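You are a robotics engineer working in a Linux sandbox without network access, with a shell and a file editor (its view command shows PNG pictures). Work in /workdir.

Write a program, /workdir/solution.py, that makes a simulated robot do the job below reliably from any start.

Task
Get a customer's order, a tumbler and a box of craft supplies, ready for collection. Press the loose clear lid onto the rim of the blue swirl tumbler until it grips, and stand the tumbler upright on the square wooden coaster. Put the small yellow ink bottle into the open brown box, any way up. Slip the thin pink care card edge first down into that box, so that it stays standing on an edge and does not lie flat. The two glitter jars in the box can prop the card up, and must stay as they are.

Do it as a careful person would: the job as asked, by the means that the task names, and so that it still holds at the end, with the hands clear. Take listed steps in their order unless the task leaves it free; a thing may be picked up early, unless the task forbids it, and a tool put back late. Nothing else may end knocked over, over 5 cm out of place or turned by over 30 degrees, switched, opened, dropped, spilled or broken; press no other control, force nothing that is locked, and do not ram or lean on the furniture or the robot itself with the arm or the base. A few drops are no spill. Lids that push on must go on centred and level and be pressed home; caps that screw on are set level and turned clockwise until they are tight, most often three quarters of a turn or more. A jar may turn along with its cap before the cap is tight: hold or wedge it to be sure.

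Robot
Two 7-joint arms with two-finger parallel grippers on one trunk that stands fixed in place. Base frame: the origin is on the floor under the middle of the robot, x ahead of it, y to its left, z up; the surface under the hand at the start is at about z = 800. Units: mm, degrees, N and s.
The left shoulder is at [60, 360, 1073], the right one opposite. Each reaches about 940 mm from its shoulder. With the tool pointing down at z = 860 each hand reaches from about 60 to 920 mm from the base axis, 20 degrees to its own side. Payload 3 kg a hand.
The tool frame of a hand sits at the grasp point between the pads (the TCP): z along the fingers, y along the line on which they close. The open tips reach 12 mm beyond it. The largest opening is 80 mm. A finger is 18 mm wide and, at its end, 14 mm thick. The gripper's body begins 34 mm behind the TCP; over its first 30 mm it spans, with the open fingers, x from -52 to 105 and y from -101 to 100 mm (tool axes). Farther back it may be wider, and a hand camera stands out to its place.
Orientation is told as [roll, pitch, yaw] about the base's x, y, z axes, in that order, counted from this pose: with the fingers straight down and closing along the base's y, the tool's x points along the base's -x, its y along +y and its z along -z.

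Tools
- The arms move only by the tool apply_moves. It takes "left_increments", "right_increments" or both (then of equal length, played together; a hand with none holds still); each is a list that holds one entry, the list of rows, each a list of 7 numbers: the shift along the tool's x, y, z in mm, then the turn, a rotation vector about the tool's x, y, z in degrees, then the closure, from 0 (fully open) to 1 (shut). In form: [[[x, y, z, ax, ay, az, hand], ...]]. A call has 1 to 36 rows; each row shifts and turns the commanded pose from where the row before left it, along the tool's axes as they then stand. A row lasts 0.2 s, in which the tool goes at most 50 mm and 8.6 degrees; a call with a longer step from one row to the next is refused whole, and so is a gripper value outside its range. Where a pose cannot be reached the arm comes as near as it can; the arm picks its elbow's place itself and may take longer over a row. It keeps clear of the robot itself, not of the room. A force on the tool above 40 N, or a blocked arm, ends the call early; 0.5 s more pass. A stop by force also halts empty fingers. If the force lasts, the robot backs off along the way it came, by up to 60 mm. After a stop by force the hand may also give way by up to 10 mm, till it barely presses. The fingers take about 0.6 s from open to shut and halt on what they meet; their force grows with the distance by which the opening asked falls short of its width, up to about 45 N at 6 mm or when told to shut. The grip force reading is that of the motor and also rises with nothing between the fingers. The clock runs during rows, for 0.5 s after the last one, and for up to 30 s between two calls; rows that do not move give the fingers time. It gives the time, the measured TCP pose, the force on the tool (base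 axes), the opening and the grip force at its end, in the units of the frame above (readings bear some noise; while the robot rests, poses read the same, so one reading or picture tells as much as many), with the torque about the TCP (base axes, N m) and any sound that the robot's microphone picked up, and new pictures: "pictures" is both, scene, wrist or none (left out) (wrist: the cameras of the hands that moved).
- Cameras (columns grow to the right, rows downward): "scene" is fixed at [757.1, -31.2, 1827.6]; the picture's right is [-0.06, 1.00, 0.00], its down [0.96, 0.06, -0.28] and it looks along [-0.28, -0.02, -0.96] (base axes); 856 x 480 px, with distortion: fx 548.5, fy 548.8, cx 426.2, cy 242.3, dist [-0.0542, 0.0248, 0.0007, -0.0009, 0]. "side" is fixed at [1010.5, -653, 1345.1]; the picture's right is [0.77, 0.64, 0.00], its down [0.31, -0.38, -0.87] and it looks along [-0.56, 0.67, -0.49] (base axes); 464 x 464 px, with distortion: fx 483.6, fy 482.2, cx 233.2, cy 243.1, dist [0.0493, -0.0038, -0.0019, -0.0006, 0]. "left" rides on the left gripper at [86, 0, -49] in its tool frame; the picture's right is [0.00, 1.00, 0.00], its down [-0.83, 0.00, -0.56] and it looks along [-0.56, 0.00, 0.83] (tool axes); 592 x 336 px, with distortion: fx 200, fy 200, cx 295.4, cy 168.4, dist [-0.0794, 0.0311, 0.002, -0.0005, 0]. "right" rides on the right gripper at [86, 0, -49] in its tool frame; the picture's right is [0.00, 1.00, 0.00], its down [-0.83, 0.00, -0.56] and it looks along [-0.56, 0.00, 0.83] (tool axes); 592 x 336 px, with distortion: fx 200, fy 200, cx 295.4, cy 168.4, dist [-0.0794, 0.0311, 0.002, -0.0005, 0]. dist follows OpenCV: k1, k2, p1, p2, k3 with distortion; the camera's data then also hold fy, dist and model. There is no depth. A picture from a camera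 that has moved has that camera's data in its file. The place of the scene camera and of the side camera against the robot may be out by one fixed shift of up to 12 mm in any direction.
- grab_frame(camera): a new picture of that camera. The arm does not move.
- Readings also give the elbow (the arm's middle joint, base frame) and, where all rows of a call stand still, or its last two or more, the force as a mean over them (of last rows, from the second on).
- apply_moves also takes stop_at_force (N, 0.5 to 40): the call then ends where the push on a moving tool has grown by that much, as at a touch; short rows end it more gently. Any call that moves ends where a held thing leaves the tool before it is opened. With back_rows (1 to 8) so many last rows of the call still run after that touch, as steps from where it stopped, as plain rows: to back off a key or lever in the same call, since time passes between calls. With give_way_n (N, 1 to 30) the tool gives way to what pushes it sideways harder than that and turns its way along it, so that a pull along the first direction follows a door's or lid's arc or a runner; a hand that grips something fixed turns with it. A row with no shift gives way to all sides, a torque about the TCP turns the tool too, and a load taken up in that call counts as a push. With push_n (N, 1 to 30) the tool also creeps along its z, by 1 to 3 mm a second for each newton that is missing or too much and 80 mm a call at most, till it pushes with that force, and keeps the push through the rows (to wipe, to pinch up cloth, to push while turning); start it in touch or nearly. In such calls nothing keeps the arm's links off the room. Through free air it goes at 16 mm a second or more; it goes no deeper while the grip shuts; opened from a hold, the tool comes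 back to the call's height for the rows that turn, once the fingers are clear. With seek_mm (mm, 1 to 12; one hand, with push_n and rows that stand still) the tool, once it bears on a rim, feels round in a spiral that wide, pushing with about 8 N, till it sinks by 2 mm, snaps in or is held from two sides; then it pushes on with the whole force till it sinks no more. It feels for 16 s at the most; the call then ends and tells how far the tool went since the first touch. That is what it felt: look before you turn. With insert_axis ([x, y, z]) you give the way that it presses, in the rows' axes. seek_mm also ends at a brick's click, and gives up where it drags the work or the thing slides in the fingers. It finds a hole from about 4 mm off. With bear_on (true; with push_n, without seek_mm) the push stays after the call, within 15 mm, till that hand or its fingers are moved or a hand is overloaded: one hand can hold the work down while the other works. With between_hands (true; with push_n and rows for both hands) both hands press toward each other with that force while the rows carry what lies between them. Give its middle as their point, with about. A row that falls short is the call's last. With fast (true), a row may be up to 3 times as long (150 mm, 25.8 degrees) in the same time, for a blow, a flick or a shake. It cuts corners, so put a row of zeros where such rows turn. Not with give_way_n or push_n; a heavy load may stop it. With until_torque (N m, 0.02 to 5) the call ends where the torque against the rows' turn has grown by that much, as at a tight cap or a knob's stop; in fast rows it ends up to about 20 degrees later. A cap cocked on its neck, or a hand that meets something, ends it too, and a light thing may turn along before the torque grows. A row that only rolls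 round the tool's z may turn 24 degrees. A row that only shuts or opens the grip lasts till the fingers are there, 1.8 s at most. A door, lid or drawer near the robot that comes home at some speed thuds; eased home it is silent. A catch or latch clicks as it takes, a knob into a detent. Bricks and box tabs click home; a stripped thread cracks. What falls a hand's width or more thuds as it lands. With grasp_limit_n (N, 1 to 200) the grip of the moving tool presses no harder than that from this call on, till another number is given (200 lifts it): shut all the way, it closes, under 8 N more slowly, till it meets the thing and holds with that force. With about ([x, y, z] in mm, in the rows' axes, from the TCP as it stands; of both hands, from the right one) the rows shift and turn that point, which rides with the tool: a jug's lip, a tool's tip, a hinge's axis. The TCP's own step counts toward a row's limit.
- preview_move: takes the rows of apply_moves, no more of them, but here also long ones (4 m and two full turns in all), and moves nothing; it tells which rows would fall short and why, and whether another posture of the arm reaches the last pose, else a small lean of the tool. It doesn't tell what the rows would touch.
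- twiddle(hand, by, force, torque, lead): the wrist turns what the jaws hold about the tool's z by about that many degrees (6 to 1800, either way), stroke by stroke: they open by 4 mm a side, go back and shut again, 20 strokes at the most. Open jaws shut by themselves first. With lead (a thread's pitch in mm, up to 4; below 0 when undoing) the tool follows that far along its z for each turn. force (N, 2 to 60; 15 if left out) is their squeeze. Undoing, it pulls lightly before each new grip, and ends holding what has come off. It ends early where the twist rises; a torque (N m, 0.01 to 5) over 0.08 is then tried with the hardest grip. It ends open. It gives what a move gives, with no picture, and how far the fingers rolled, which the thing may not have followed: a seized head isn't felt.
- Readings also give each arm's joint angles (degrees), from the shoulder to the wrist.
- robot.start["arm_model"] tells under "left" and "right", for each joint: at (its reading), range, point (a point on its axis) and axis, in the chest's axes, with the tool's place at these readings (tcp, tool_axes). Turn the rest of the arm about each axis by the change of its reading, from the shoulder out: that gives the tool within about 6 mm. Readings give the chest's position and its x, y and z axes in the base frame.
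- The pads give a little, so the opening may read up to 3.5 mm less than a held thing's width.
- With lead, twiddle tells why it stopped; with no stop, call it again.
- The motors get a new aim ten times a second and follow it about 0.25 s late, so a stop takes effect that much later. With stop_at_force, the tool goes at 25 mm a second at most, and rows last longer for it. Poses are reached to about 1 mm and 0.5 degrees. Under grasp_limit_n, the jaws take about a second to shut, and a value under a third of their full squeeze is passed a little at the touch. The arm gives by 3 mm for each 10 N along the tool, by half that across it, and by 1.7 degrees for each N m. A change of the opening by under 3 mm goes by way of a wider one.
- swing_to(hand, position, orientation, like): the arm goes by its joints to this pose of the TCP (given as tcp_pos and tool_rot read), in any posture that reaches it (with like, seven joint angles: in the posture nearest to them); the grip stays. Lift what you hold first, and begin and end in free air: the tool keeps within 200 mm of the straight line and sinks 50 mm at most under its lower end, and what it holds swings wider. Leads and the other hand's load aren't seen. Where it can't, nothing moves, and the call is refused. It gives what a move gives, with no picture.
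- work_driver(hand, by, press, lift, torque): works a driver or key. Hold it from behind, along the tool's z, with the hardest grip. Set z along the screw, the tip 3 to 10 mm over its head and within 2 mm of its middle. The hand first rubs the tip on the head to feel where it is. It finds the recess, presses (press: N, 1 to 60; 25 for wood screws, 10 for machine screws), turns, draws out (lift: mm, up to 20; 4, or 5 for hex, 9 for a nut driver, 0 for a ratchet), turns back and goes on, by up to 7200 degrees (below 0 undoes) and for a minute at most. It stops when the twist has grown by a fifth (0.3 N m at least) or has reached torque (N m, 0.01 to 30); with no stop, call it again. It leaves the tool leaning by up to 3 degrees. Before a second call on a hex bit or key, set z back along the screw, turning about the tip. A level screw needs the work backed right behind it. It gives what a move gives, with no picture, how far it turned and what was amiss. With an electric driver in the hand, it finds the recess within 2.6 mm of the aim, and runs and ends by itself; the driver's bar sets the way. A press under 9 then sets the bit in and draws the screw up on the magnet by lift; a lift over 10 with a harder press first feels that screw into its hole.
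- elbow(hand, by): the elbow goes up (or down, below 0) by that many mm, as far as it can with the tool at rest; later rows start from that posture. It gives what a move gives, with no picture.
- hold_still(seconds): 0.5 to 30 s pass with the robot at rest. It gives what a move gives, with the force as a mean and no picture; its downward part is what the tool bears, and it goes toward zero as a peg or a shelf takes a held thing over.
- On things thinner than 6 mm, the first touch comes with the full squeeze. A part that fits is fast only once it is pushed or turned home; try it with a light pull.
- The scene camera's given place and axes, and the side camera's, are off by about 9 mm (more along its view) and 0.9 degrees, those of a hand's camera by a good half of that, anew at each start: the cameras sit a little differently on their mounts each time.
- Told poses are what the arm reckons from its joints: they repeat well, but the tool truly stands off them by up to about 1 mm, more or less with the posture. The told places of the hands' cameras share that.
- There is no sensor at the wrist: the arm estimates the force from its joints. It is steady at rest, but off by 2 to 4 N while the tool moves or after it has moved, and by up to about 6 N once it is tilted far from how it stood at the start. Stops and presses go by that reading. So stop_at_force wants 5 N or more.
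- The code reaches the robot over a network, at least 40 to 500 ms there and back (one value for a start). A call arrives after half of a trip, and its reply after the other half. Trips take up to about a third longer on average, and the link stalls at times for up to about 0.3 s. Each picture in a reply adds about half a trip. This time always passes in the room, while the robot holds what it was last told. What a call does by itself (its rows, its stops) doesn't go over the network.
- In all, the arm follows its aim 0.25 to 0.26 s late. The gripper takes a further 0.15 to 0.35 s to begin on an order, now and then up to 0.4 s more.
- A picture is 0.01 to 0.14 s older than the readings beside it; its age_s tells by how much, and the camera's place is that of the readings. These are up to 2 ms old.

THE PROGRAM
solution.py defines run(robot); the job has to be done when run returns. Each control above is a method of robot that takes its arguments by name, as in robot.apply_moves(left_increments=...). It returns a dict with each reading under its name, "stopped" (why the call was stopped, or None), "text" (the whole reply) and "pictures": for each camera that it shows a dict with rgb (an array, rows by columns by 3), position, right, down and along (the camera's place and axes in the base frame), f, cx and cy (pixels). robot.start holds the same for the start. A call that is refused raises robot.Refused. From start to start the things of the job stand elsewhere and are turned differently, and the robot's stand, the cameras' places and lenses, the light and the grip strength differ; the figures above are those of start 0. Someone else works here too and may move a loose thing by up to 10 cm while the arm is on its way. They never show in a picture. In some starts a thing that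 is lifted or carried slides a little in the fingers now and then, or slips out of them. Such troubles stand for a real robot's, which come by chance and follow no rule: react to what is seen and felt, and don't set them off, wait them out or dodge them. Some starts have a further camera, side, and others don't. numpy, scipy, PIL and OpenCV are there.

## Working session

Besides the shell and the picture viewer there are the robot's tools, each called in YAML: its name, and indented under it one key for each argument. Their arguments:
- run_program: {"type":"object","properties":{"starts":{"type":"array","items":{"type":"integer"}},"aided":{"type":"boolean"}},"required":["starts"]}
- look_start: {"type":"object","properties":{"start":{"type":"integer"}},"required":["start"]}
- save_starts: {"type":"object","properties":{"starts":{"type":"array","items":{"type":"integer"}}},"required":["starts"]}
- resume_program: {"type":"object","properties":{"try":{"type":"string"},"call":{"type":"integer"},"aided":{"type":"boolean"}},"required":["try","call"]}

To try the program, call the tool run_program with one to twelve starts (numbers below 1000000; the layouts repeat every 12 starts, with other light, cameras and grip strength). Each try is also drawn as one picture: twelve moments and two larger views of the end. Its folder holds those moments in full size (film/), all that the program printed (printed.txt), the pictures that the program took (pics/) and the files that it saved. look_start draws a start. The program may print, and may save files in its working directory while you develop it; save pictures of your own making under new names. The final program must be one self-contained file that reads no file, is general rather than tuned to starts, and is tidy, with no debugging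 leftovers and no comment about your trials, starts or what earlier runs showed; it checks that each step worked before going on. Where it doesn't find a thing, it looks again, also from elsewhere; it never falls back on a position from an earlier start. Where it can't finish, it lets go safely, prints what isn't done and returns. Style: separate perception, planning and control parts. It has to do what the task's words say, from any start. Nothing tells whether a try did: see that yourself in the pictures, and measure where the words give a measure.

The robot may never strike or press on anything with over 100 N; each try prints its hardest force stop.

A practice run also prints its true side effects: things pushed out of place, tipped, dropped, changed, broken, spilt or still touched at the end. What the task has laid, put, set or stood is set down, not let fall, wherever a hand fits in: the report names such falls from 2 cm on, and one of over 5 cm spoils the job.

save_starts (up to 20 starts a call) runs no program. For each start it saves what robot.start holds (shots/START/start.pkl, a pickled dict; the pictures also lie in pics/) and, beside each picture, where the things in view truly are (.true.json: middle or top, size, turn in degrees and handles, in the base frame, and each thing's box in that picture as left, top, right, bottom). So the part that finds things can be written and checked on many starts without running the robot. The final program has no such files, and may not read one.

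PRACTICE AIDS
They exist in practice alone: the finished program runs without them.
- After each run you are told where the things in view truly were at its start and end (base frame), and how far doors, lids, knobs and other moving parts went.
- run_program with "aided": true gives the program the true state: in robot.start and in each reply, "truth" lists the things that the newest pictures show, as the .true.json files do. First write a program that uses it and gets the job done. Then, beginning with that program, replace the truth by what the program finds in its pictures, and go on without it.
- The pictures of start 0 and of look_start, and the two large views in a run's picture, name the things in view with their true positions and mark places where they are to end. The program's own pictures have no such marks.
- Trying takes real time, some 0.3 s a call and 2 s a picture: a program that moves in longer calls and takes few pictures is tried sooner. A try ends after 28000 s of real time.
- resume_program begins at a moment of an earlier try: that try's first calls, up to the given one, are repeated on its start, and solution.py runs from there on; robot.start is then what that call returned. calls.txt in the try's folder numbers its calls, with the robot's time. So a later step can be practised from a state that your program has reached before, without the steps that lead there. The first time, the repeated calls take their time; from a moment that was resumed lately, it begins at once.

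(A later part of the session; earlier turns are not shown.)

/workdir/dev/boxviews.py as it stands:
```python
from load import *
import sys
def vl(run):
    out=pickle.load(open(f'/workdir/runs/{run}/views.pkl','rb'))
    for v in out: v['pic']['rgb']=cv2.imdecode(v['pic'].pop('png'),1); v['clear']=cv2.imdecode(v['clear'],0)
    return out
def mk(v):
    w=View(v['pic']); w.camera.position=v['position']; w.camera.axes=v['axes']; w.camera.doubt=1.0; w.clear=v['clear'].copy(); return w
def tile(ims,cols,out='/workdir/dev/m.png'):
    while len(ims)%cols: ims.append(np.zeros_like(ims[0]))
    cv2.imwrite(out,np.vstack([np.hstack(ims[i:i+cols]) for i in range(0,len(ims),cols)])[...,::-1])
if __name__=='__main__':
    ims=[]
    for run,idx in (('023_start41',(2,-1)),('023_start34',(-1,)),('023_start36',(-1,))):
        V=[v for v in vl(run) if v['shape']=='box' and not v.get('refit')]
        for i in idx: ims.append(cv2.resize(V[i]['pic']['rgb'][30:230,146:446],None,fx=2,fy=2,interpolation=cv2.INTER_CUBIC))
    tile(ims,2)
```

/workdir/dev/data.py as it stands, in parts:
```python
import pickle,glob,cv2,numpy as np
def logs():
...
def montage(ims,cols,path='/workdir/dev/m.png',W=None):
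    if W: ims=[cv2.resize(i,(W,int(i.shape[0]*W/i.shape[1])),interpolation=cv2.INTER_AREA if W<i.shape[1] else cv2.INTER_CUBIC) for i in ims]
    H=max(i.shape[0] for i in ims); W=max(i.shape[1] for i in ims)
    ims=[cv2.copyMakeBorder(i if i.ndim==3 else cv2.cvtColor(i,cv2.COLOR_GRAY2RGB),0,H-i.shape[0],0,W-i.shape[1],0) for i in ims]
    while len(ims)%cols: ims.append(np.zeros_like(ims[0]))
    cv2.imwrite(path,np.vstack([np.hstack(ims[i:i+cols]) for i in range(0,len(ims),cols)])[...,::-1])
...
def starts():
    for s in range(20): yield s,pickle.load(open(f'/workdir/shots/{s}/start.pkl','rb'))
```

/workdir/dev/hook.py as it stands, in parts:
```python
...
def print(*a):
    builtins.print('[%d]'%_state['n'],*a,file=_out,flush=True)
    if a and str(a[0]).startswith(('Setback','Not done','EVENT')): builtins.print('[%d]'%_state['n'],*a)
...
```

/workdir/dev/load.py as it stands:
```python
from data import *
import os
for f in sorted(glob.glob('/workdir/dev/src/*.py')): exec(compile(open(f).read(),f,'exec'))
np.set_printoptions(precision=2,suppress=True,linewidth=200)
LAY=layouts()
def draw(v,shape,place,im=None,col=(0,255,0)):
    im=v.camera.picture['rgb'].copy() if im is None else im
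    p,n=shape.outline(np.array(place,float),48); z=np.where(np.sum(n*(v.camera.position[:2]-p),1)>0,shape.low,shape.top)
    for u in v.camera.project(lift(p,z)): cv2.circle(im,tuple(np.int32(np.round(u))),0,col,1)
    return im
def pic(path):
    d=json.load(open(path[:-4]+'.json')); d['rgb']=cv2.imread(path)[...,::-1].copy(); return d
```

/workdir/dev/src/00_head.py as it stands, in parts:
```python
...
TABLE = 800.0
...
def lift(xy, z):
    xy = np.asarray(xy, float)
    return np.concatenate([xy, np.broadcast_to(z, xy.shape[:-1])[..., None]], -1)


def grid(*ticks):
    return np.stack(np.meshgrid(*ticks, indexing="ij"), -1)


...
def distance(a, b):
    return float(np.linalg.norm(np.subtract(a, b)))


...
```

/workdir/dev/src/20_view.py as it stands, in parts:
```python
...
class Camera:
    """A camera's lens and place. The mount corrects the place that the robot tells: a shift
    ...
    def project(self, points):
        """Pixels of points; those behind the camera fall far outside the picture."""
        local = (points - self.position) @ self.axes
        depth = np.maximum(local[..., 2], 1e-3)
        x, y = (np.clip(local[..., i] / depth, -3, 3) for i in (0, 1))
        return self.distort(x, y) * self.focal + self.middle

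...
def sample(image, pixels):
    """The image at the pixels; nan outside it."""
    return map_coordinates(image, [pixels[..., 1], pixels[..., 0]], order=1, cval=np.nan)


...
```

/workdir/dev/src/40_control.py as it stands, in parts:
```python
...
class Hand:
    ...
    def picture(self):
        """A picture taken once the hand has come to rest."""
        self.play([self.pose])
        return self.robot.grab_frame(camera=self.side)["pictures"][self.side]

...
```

save_starts:
  starts: [1040,1041,1042,1043,1044,1045,1046,1047,1048,1049,1050,1051,1052,1053,1054,1055,1056,1057,1058,1059]

```text
shots/1040: start.pkl, pics/000_scene.true.json, pics/000_right.true.json, pics/000_left.true.json, pics/000_side.true.json
shots/1041: start.pkl, pics/000_scene.true.json, pics/000_right.true.json, pics/000_left.true.json, pics/000_side.true.json
shots/1042: start.pkl, pics/000_scene.true.json, pics/000_right.true.json, pics/000_left.true.json, pics/000_side.true.json
shots/1043: start.pkl, pics/000_scene.true.json, pics/000_right.true.json, pics/000_left.true.json, pics/000_side.true.json
shots/1044: start.pkl, pics/000_scene.true.json, pics/000_right.true.json, pics/000_left.true.json, pics/000_side.true.json
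shots/1045: start.pkl, pics/000_scene.true.json, pics/000_right.true.json, pics/000_left.true.json, pics/000_side.true.json
shots/1046: start.pkl, pics/000_scene.true.json, pics/000_right.true.json, pics/000_left.true.json, pics/000_side.true.json
shots/1047: start.pkl, pics/000_scene.true.json, pics/000_right.true.json, pics/000_left.true.json, pics/000_side.true.json
shots/1048: start.pkl, pics/000_scene.true.json, pics/000_right.true.json, pics/000_left.true.json, pics/000_side.true.json
shots/1049: start.pkl, pics/000_scene.true.json, pics/000_right.true.json, pics/000_left.true.json, pics/000_side.true.json
shots/1050: start.pkl, pics/000_scene.true.json, pics/000_right.true.json, pics/000_left.true.json, pics/000_side.true.json
shots/1051: start.pkl, pics/000_scene.true.json, pics/000_right.true.json, pics/000_left.true.json, pics/000_side.true.json
shots/1052: start.pkl, pics/000_scene.true.json, pics/000_right.true.json, pics/000_left.true.json, pics/000_side.true.json
shots/1053: start.pkl, pics/000_scene.true.json, pics/000_right.true.json, pics/000_left.true.json, pics/000_side.true.json
shots/1054: start.pkl, pics/000_scene.true.json, pics/000_right.true.json, pics/000_left.true.json, pics/000_side.true.json
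shots/1055: start.pkl, pics/000_scene.true.json, pics/000_right.true.json, pics/000_left.true.json, pics/000_side.true.json
shots/1056: start.pkl, pics/000_scene.true.json, pics/000_right.true.json, pics/000_left.true.json, pics/000_side.true.json
shots/1057: start.pkl, pics/000_scene.true.json, pics/000_right.true.json, pics/000_left.true.json, pics/000_side.true.json
shots/1058: start.pkl, pics/000_scene.true.json, pics/000_right.true.json, pics/000_left.true.json, pics/000_side.true.json
shots/1059: start.pkl, pics/000_scene.true.json, pics/000_right.true.json, pics/000_left.true.json, pics/000_side.true.json
```

save_starts:
  starts: [1060,1061,1062,1063,1064,1065,1066,1067,1068,1069,1070,1071,1072,1073,1074,1075,1076,1077,1078,1079]

```text
shots/1060: start.pkl, pics/000_scene.true.json, pics/000_right.true.json, pics/000_left.true.json, pics/000_side.true.json
shots/1061: start.pkl, pics/000_scene.true.json, pics/000_right.true.json, pics/000_left.true.json, pics/000_side.true.json
shots/1062: start.pkl, pics/000_scene.true.json, pics/000_right.true.json, pics/000_left.true.json, pics/000_side.true.json
shots/1063: start.pkl, pics/000_scene.true.json, pics/000_right.true.json, pics/000_left.true.json, pics/000_side.true.json
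shots/1064: start.pkl, pics/000_scene.true.json, pics/000_right.true.json, pics/000_left.true.json, pics/000_side.true.json
shots/1065: start.pkl, pics/000_scene.true.json, pics/000_right.true.json, pics/000_left.true.json, pics/000_side.true.json
shots/1066: start.pkl, pics/000_scene.true.json, pics/000_right.true.json, pics/000_left.true.json, pics/000_side.true.json
shots/1067: start.pkl, pics/000_scene.true.json, pics/000_right.true.json, pics/000_left.true.json, pics/000_side.true.json
shots/1068: start.pkl, pics/000_scene.true.json, pics/000_right.true.json, pics/000_left.true.json, pics/000_side.true.json
shots/1069: start.pkl, pics/000_scene.true.json, pics/000_right.true.json, pics/000_left.true.json, pics/000_side.true.json
shots/1070: start.pkl, pics/000_scene.true.json, pics/000_right.true.json, pics/000_left.true.json, pics/000_side.true.json
shots/1071: start.pkl, pics/000_scene.true.json, pics/000_right.true.json, pics/000_left.true.json, pics/000_side.true.json
shots/1072: start.pkl, pics/000_scene.true.json, pics/000_right.true.json, pics/000_left.true.json, pics/000_side.true.json
shots/1073: start.pkl, pics/000_scene.true.json, pics/000_right.true.json, pics/000_left.true.json, pics/000_side.true.json
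shots/1074: start.pkl, pics/000_scene.true.json, pics/000_right.true.json, pics/000_left.true.json, pics/000_side.true.json
shots/1075: start.pkl, pics/000_scene.true.json, pics/000_right.true.json, pics/000_left.true.json, pics/000_side.true.json
shots/1076: start.pkl, pics/000_scene.true.json, pics/000_right.true.json, pics/000_left.true.json, pics/000_side.true.json
shots/1077: start.pkl, pics/000_scene.true.json, pics/000_right.true.json, pics/000_left.true.json, pics/000_side.true.json
shots/1078: start.pkl, pics/000_scene.true.json, pics/000_right.true.json, pics/000_left.true.json, pics/000_side.true.json
shots/1079: start.pkl, pics/000_scene.true.json, pics/000_right.true.json, pics/000_left.true.json, pics/000_side.true.json
```

```bash
cd /workdir/dev && sed -i "s|for s in range(20): yield s,pickle|for s in sorted(int(d) for d in os.listdir('/workdir/shots')): yield s,pickle|; s/^import pickle,glob,cv2/import os,pickle,glob,cv2/" data.py && cat > t_cast.py <<'E'
from load import *
from scipy.ndimage import gaussian_filter
def samples(picture):
    cam=Camera(picture); rgb=picture['rgb']
    colour = np.log(cv2.GaussianBlur(rgb.astype(np.float32), (0, 0), 0.7) + 6)
    maps = (colour.mean(axis=2), colour[..., 0] - colour[..., 1], colour[..., 2] - colour[..., 1])
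    spots = cam.project(lift(grid(np.arange(450, 1000, 8), np.arange(-600, 600, 8)), TABLE))
    found = np.array([sample(m, spots).ravel() for m in maps]); return found[:, np.isfinite(found[0])]
def mode(found):
    bright=found[:,found[0]>np.percentile(found[0],50)]
    c=bright[1:,::max(1,bright.shape[1]//400)].T
    near=np.linalg.norm(c[:,None]-c,axis=2)<0.08
    return c[np.argmax(near.sum(1))]
if __name__=='__main__':
    R=[]
    for s,d in starts():
        for k in ('left','right','scene'):
            p=d['pictures'][k]; f=samples(p)
            if f.shape[1]<200: print('few',s,k); continue
            m=mode(f); g=f[:,np.hypot(f[1]-m[0],f[2]-m[1])<0.15]; g=g[:,g[0]>np.percentile(g[0],40)]
            im=p['rgb'].astype(np.float32).mean(2); noise=np.median(np.abs(im-cv2.blur(im,(3,3))))
            R.append((s,k,*m,np.exp(np.median(g[0])),(p['rgb'].max(2)>=254).mean(),noise))
    A=np.array([r[2:] for r in R]); print(np.percentile(A,[0,1,5,25,50,75,95,99,100],axis=0))
    ims=[]
    D=dict(starts())
    for col,sg in ((0,1),(0,-1),(1,1),(1,-1),(2,1),(2,-1),(3,-1),(4,-1)):
        for i in np.argsort(sg*A[:,col])[:2]:
            print(R[i][:2],A[i]); ims.append(cv2.resize(D[R[i][0]]['pictures'][R[i][1]]['rgb'],(400,227),interpolation=cv2.INTER_AREA))
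    montage(ims,4)
E
python t_cast.py
```

```text
[[ -0.06  -0.12  93.75   0.     0.41]
 [ -0.02  -0.11 111.39   0.     0.44]
 [  0.    -0.09 121.44   0.     0.48]
 [  0.04  -0.06 133.23   0.     0.59]
 [  0.06  -0.05 142.21   0.     0.78]
 [  0.08  -0.03 151.5    0.     1.05]
 [  0.11   0.   170.9    0.     1.37]
 [  0.13   0.01 184.73   0.02   1.48]
 [  0.15   0.04 188.32   0.08   1.56]]
(0, 'left') [ -0.06   0.04 165.09   0.     0.48]
(1046, 'scene') [ -0.03   0.01 146.61   0.     0.56]
(1074, 'left') [  0.15  -0.08 121.46   0.     0.52]
(16, 'right') [  0.13  -0.12 137.57   0.     1.33]
(16, 'right') [  0.13  -0.12 137.57   0.     1.33]
(1052, 'left') [  0.06  -0.12 149.96   0.     0.96]
(0, 'left') [ -0.06   0.04 165.09   0.     0.48]
(1029, 'right') [  0.04   0.02 180.88   0.04   0.89]
(5, 'right') [ 0.09 -0.08 93.75  0.    0.78]
(12, 'right') [  0.05  -0.05 109.8    0.     1.33]
(1022, 'right') [  0.05  -0.04 188.32   0.08   0.96]
(1029, 'scene') [  0.03  -0.   186.87   0.01   0.89]
(1022, 'right') [  0.05  -0.04 188.32   0.08   0.96]
(1029, 'right') [  0.04   0.02 180.88   0.04   0.89]
(1076, 'left') [  0.02  -0.04 168.41   0.     1.56]
(1035, 'right') [  0.04  -0.02 156.3    0.     1.52]
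```

View /workdir/dev/m.png

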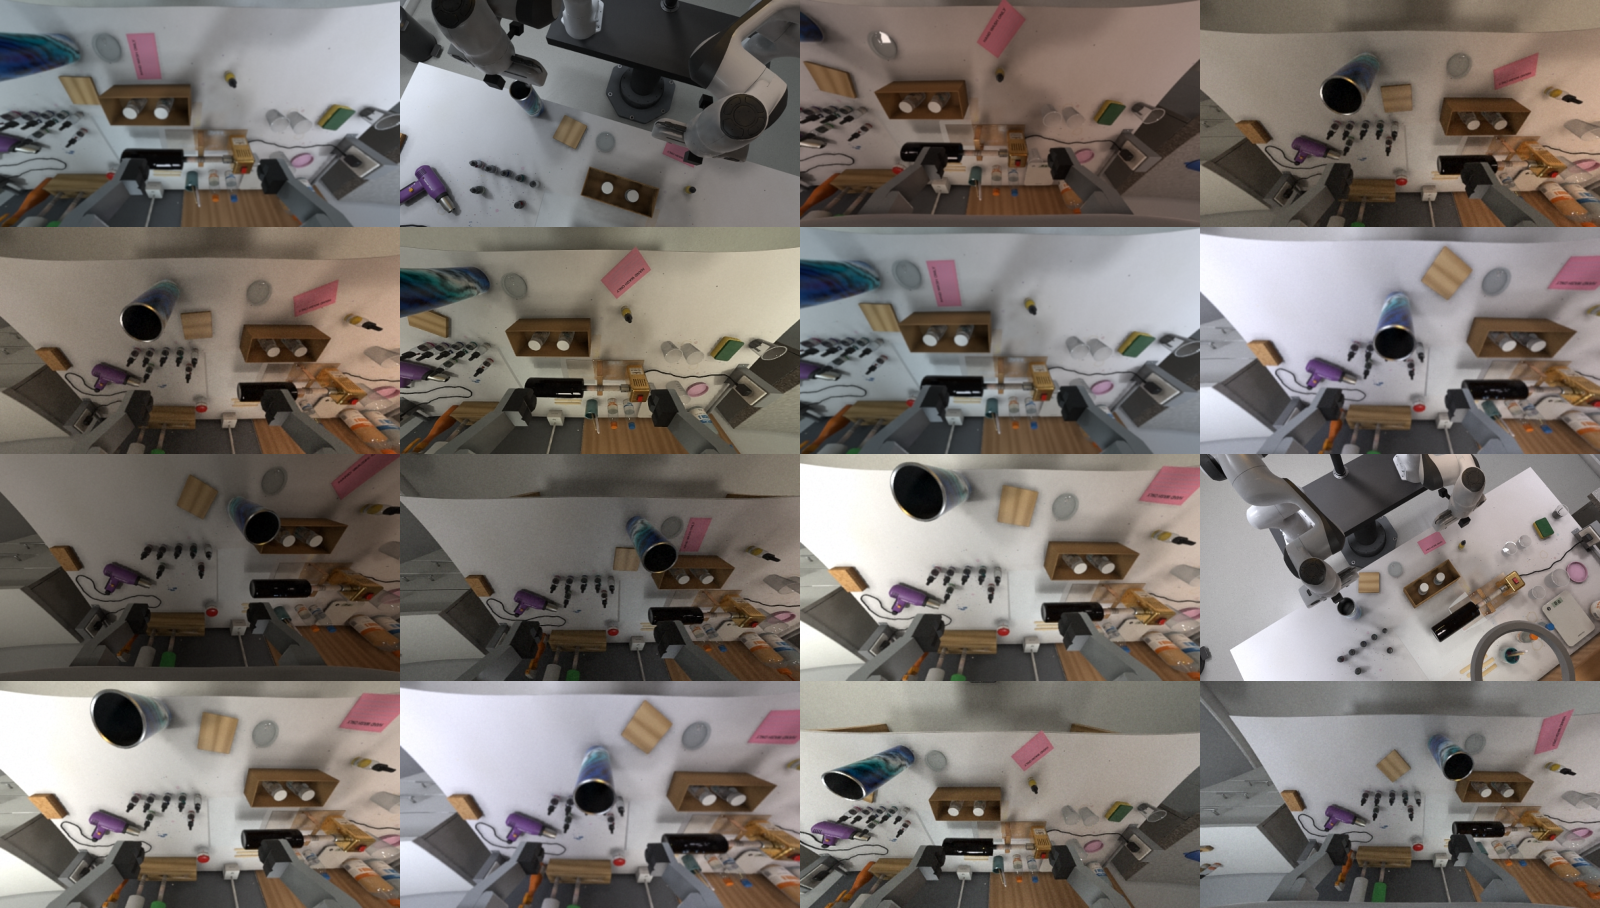

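```bash
cd /workdir/dev && ls ../runs/036_start72/pics | head -8 && cat > t_cast2.py <<'E'
from boxviews import *
from t_cast import samples,mode
p=pic('/workdir/runs/036_start72/pics/000_right.png') if os.path.exists('/workdir/runs/036_start72/pics/000_right.png') else None
if p: print('72 start',mode(samples(p)))
worst=[]; n=0
for f in sorted(glob.glob('/workdir/runs/0[23]*/views.pkl')):
    run=f.split('/')[3]; M={}
    for v in vl(run):
        f=samples(v['pic'])
        if f.shape[1]<200: print('few',run,v['n']); continue
        M.setdefault(round(v['pic']['cx'],1),[]).append((mode(f),v['n'],v['shape'])); n+=1
    for k,L in M.items():
        med=np.median([l[0] for l in L],0)
        if np.hypot(*med)>0.18: print(run,k,med)
        worst+=[(round(distance(l[0],med),2),run,l[1],l[2]) for l in L]
worst.sort(reverse=True); print(n,worst[:12])
E
python t_cast2.py
```

```text
000_left.json
000_left.png
000_right.json
000_right.png
000_scene.json
000_scene.png
000_side.json
000_side.png
72 start [-0.42  0.25]
036_start72 295.4 [-0.42  0.24]
2449 [(0.57, '036_start72', 498, 'bottle'), (0.55, '036_start72', 505, 'bottle'), (0.54, '036_start72', 526, 'box'), (0.54, '036_start72', 523, 'box'), (0.54, '036_start72', 516, 'box'), (0.54, '036_start72', 501, 'bottle'), (0.54, '036_start72', 485, 'box'), (0.54, '036_start72', 204, 'box'), (0.54, '036_start72', 158, 'lid'), (0.54, '036_start72', 110, 'lid'), (0.54, '036_start72', 103, 'box'), (0.53, '036_start72', 492, 'bottle')]
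```

```bash
cd /workdir/dev; wc -l src/*; cat src/00_head.py src/10_things.py src/20_view.py
```

```text
  115 src/00_head.py
  145 src/10_things.py
   86 src/20_view.py
  137 src/22_fit.py
  219 src/24_find.py
  186 src/30_planning.py
  204 src/32_visits.py
  167 src/40_control.py
  212 src/50_bench.py
  498 src/60_job.py
 1969 total
"""Gets a tumbler and a box of craft supplies ready for collection.

The parts, in this order: what is known of the things, perception, planning, control, the job.
Units are mm, degrees and N. A pose is [x, y, z, roll, pitch, yaw] of a hand's grasp point in the
base frame: the tool, pointing down, leans by the rotation vector [roll, pitch, 0] and then turns
by yaw about the vertical. The yaw is not wrapped, so it also tells how the wrist is wound.
"""
import itertools
from dataclasses import dataclass, field, replace

import cv2
import numpy as np
from scipy.ndimage import map_coordinates, maximum_filter
from scipy.optimize import least_squares
from scipy.spatial.transform import Rotation

TABLE = 800.0


class Setback(Exception):
    """A step did not work out; it may be tried again."""


class Slip(Setback):
    """A thing has left a hand unbidden, over the spot xy."""

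    def __init__(self, name, xy):
        super().__init__(f"the {name} has slipped out of the hand")
        self.name, self.xy = name, xy


def attitude(pose):
    return Rotation.from_rotvec([0, 0, pose[5]], degrees=True) * Rotation.from_rotvec(
        [pose[3], pose[4], 0], degrees=True)


def tool_axes(pose):
    return attitude(pose).as_matrix() * [-1, 1, -1]


def read_pose(position, angles, near_yaw):
    """The pose for a position and angles as the robot tells them."""
    turn = Rotation.from_euler("xyz", angles, degrees=True)
    yaw = 2 * np.degrees(np.arctan2(*turn.as_quat()[2:]))
    lean = (Rotation.from_rotvec([0, 0, -yaw], degrees=True) * turn).as_rotvec(degrees=True)
    return np.r_[position, lean[:2], near_yaw + wrap(yaw - near_yaw)]


def make_pose(xy, z, yaw, pitch=0.0, roll=0.0):
    return np.array([xy[0], xy[1], z, roll, pitch, yaw], float)


def shifted(pose, offset):
    """A pose or a place, moved by an offset in its first two or three numbers."""
    return pose + np.r_[offset, np.zeros(len(pose) - len(offset))]


def raised(pose, by):
    return shifted(pose, [0, 0, by])


def at_height(pose, z):
    return raised(pose, z - pose[2])


def backed(pose, by):
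    """The pose that far back along the tool."""
    return shifted(pose, -by * tool_axes(pose)[:, 2])


def rolled(pose, by):
    """The pose turned by that much about the tool's own axis."""
    return np.r_[pose[:3], turn_matrix(-by) @ pose[3:5], pose[5] + by]


def heading(angle):
    return np.array([np.cos(np.radians(angle)), np.sin(np.radians(angle))])


def turn_matrix(angle):
    return np.column_stack([heading(angle), heading(angle + 90)])


def lift(xy, z):
    xy = np.asarray(xy, float)
    return np.concatenate([xy, np.broadcast_to(z, xy.shape[:-1])[..., None]], -1)


def grid(*ticks):
    return np.stack(np.meshgrid(*ticks, indexing="ij"), -1)


def square_to(directions):
    """The level directions in space that are square to these level ones."""
    return lift(directions[..., ::-1] * [-1, 1], 0)


def wrap(angle, period=360.0):
    return (angle + period / 2) % period - period / 2


def distance(a, b):
    return float(np.linalg.norm(np.subtract(a, b)))


def bearing(start, goal):
    return float(np.degrees(np.arctan2(goal[1] - start[1], goal[0] - start[0])))


def between(start, goal, step, turn):
    """The poses from start (left out) to goal, at most step mm and turn degrees apart."""
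    change = goal - start
    count = max(1.0, np.linalg.norm(change[:3]) / step, np.abs(change[3:]).sum() / turn)
    count = int(np.ceil(count))
    return [start + change * (i + 1) / count for i in range(count)]


# ----------------------------------------------------------------------------------------------
# The things
# ----------------------------------------------------------------------------------------------

def ramp(value, zero, one):
    return np.clip((value - zero) / (one - zero), 0, 1)


CUES = {
    "pink": lambda v: ramp(v.red + v.blue, 0.05, 0.5),
    "wood": lambda v: ramp(-v.blue, 0.0, 0.25) * ramp(v.light, -1.1, -0.7),
    "brown": lambda v: ramp(-v.blue - 0.2 * np.minimum(v.light, 0), 0.05, 0.5),
    "yellow": lambda v: ramp(-v.blue - v.red, 0.2, 0.5) * ramp(v.red, -0.15, -0.05),
    "ink": lambda v: ramp(-v.blue, 0.25, 0.35) * ramp(-v.blue - 2 * v.red, 0.03, 0.2),
    "blue": lambda v: ramp(v.blue - v.red, 0.05, 0.25),
    "glaze": lambda v: np.clip(2 * (v.blue - v.red) - 0.6 * v.light, -0.5, 1.2) / 0.4,
    "white": lambda v: ramp(v.light + np.minimum(v.blue, 0), -1.0, -0.25),
    "black": lambda v: ramp(np.exp(v.light), 0.45, 0.1),
    "dark": lambda v: ramp(np.exp(v.light), 0.7, 0.2),
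    "cap": lambda v: ramp(v.light, -0.6, -1.1) * ramp(np.hypot(v.red, v.blue), 0.4, 0.25),
    "grey": lambda v: ramp(np.hypot(v.red + 0.04, v.blue), 0.2, 0.12) * ramp(v.light, -0.95, -0.7),
    "smoky": lambda v: np.clip(-v.light - 3 * np.clip(v.red, -0.2, 0.1), -0.8, 1.5) / 0.25,
    "veil": lambda v: np.clip(-v.light - 3 * np.clip(v.red, -0.2, 0.3), -1.5, 1.5) / 0.25,
}


@dataclass(frozen=True)
class Shape:
    """The part by which a thing shows: an upright disc (radius) or rectangle (half sides) between
    the heights low and top. Its cue is about 1 higher inside it than round it, and the cue fill
    holds for most of its inside. A place of it is [x, y, yaw]."""
    name: str
    cue: str
    fill: str
    low: float
    top: float
    radius: float = 0.0
    half: tuple = (0.0, 0.0)
    symmetry: float = 180.0  # the least turn after which a rectangle looks the same
    band: float = 5.0  # how far inside and outside the outline the cue is compared
    above: float = 0.0  # how far the whole thing stands out above this part
    beside: float = 0.0  # and beside it
    foot: float = TABLE  # the height on which it stands

    @property
    def crown(self):
        return self.top + self.above

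    def outline(self, place, count):
        """Points on the outline and the outward directions there."""
        if self.radius:
            normals = heading(np.arange(count) * 360 / count).T
            return place[:2] + normals * self.radius, normals
        along = np.tile(np.linspace(-0.85, 0.85, count // 4), 4)[:, None]
        normals = np.repeat(heading(np.arange(4) * 90.0).T, count // 4, axis=0)
        points = (normals + along * normals[:, ::-1]) * self.half
        turn = turn_matrix(place[2]).T
        return place[:2] + points @ turn, normals @ turn

    def contour(self, place, eye):
        """The outline as it shows from the eye: its points, the level directions out of it, and
        the directions along it."""
        points, normals = self.outline(place, 96)
        facing = np.sum(normals * (eye[:2] - points), axis=1) > 0
        return lift(points, np.where(facing, self.low, self.top)), normals, square_to(normals)

    def inside(self, place, eye):
        """Points within the contour."""
        arms = self.outline(place, 32)[0] - place[:2]
        return lift(place[:2] + arms * np.array([0.3, 0.55, 0.8])[:, None, None], self.top)

    def corners(self, place, margin=0.0):
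        """Points round the whole thing, with a margin."""
        margin += self.beside
        if self.radius:
            ring = heading(np.arange(0, 360, 20.0)).T * (self.radius + margin)
        else:
            ring = np.array([[1, 1], [1, -1], [-1, 1], [-1, -1]]) * np.add(self.half, margin)
        ring = place[:2] + ring @ turn_matrix(place[2]).T
        return np.vstack([lift(ring, self.foot), lift(ring, self.crown)])

    def higher(self, by, **changes):
        return replace(self, low=self.low + by, top=self.top + by, foot=self.foot + by, **changes)

    def yaws(self):
        return [0.0] if self.radius else np.arange(0, self.symmetry, 7.5)


class Wall(Shape):
    """The side of an upright cylinder: two flanks, and the near arc of its upper end."""

    def radials(self, xy, eye, fractions):
        """Directions from the axis, at fractions of the way from the nearest line to a flank."""
        toward = eye[:2] - xy
        flank = np.arccos(np.minimum(self.radius / np.linalg.norm(toward, axis=-1), 1))
        angles = (np.arctan2(toward[..., 1], toward[..., 0])[..., None]
                  + flank[..., None] * np.asarray(fractions))
        return np.stack([np.cos(angles), np.sin(angles)], -1)

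    def contour(self, place, eye):
        arc = self.radials(place[:2], eye, np.linspace(-0.85, 0.85, 40))
        flanks = self.radials(place[:2], eye, np.repeat([-1, 1], 28))
        heights = np.tile(np.linspace(self.low + 60, self.top - 6, 28), 2)
        points = np.vstack([lift(place[:2] + arc * self.radius, self.top),
                            lift(place[:2] + flanks * self.radius, heights)])
        return points, np.vstack([-arc, flanks]), np.vstack([square_to(arc), [[0, 0, 1]] * 56])

    def inside(self, place, eye):
        radials = self.radials(place[..., :2], eye, [-0.5, 0, 0.5])
        ring = place[..., None, :2] + self.radius * radials
        heights = np.linspace(self.low + 12, self.top - 8, 7)
        return np.concatenate([lift(ring, z) for z in heights], -2)


BRIM = 8.0  # the thickness of the lid's brim
PLUG = 7.5  # how far the lid reaches into the tumbler
BOX_FLOOR = TABLE + 4
CLUTTER = TABLE + 120  # what is carried stays above this, to clear the things that are not tracked

RIM = Shape("tumbler", "black", "dark", TABLE + 217, TABLE + 217, radius=33.0, above=BRIM,
            beside=4.0)
WALL = Wall("tumbler", "glaze", "blue", TABLE, TABLE + 216, radius=37.0, above=BRIM)
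LID = Shape("lid", "smoky", "grey", TABLE + 8, TABLE + 15, radius=37.0, band=3.5)
COASTER = Shape("coaster", "wood", "wood", TABLE + 12, TABLE + 12, half=(50.0, 50.0),
                symmetry=90.0)
CARD = Shape("card", "pink", "pink", TABLE + 1, TABLE + 2, half=(63.5, 38.0))
BOX = Shape("box", "brown", "brown", TABLE, TABLE + 88, half=(125.0, 50.0), above=5.0)
JAR = Shape("jar", "white", "white", TABLE + 83, TABLE + 93, radius=19.0, band=4.0)
CAP = Shape("bottle", "dark", "dark", TABLE + 56, TABLE + 70, radius=10.7, above=20.0, beside=4.3)

RAISED_WALL = WALL.higher(COASTER.top - TABLE)
RAISED_LID = LID.higher(7.0, cue="veil")  # lying or leaning on the coaster
ASKEW_LID = LID.higher(211.0)  # on the rim
FALLEN = Shape("bottle", "cap", "yellow", TABLE + 13, TABLE + 13, half=(45.0, 14.5),
               symmetry=360.0, above=16.0)  # its yaw is the heading of its cap

# The shapes by which one and the same thing may show once it has gone astray
GUISES = ((WALL, RAISED_WALL), (LID, RAISED_LID), (CAP, FALLEN))

# The widths at which the fingers stand when they hold a thing
GRIP_WIDTHS = {"lid": (10.0, 77.0), "tumbler": (67.0, 77.0), "bottle": (8.0, 31.0),
               "card": (0.6, 4.0)}
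BRIM_GRIP = 69.5  # a lid that is held narrower than this is not held by its brim


# ----------------------------------------------------------------------------------------------
# Perception
# ----------------------------------------------------------------------------------------------

class Camera:
    """A camera's lens and place. The mount corrects the place that the robot tells: a shift
    (mm) along and a turn (degrees) about the camera's own axes."""

    def __init__(self, picture, mount=None):
        self.picture = picture
        self.position = np.array(picture["position"], float)
        self.axes = np.array([picture["right"], picture["down"], picture["along"]], float).T
        self.doubt = 9.0 if mount is None else 1.0  # how far off its place may be
        if mount is not None:
            self.position = self.position + self.axes @ mount[:3]
            self.axes = self.axes @ Rotation.from_rotvec(mount[3:], degrees=True).as_matrix()
        self.focal = np.array([picture["f"], picture.get("fy", picture["f"])], float)
        self.middle = np.array([picture["cx"], picture["cy"]], float)
        self.lens = np.array(picture.get("dist", np.zeros(5)), float)

    def distort(self, x, y):
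        k1, k2, p1, p2, k3 = self.lens
        r2 = x * x + y * y
        gain = 1 + r2 * (k1 + r2 * (k2 + r2 * k3))
        return np.stack([x * gain + 2 * p1 * x * y + p2 * (r2 + 2 * x * x),
                         y * gain + 2 * p2 * x * y + p1 * (r2 + 2 * y * y)], -1)

    def project(self, points):
        """Pixels of points; those behind the camera fall far outside the picture."""
        local = (points - self.position) @ self.axes
        depth = np.maximum(local[..., 2], 1e-3)
        x, y = (np.clip(local[..., i] / depth, -3, 3) for i in (0, 1))
        return self.distort(x, y) * self.focal + self.middle

    def onto_plane(self, pixels, z):
        """The xy at which the pixels' rays meet the height z."""
        wanted = (pixels - self.middle) / self.focal
        ideal = wanted
        for _ in range(8):
            ideal = ideal + wanted - self.distort(ideal[..., 0], ideal[..., 1])
        rays = ideal @ self.axes[:, :2].T + self.axes[:, 2]
        lengths = (z - self.position[2]) / rays[..., 2]
        return self.position[:2] + rays[..., :2] * lengths[..., None]


def sample(image, pixels):
    """The image at the pixels; nan outside it."""
    return map_coordinates(image, [pixels[..., 1], pixels[..., 0]], order=1, cval=np.nan)


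class View:
    """A picture as three maps, all logarithms of ratios to the table's colour: light, red
    (against green) and blue (against green). Where the robot hides the scene, clear is 0."""

    def __init__(self, picture, mount=None):
        self.camera = Camera(picture, mount)
        colour = np.log(cv2.GaussianBlur(picture["rgb"].astype(np.float32), (0, 0), 0.7) + 6)
        maps = (colour.mean(axis=2), colour[..., 0] - colour[..., 1],
                colour[..., 2] - colour[..., 1])
        spots = self.camera.project(lift(grid(np.arange(450, 1000, 8), np.arange(-600, 600, 8)),
                                         TABLE))
        found = np.array([sample(m, spots).ravel() for m in maps])
        found = found[:, np.isfinite(found[0])]
        if found.shape[1] < 200:
            found = np.array([m[::4, ::4].ravel() for m in maps])
        tint = np.hypot(found[1], found[2])
        grey = found[:, tint <= max(0.3, np.percentile(tint, 20))]
        table = np.median(grey[:, grey[0] >= np.percentile(grey[0], 40)], axis=1)
        self.light, self.red, self.blue = (m - t for m, t in zip(maps, table))
        self.clear = np.ones(colour.shape[:2], np.uint8)
        self.cues = {}

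    def hide(self, points):
        """Marks what lies behind the convex body with these points as unseen."""
        hull = cv2.convexHull(self.camera.project(points).round().astype(np.int32))
        cv2.fillConvexPoly(self.clear, hull, 0)

    def cue(self, name):
        if name not in self.cues:
            self.cues[name] = CUES[name](self).astype(np.float32)
        return np.where(self.clear, self.cues[name], np.float32(np.nan))

    def cue_at(self, name, points):
        return sample(self.cue(name), self.camera.project(points))
```

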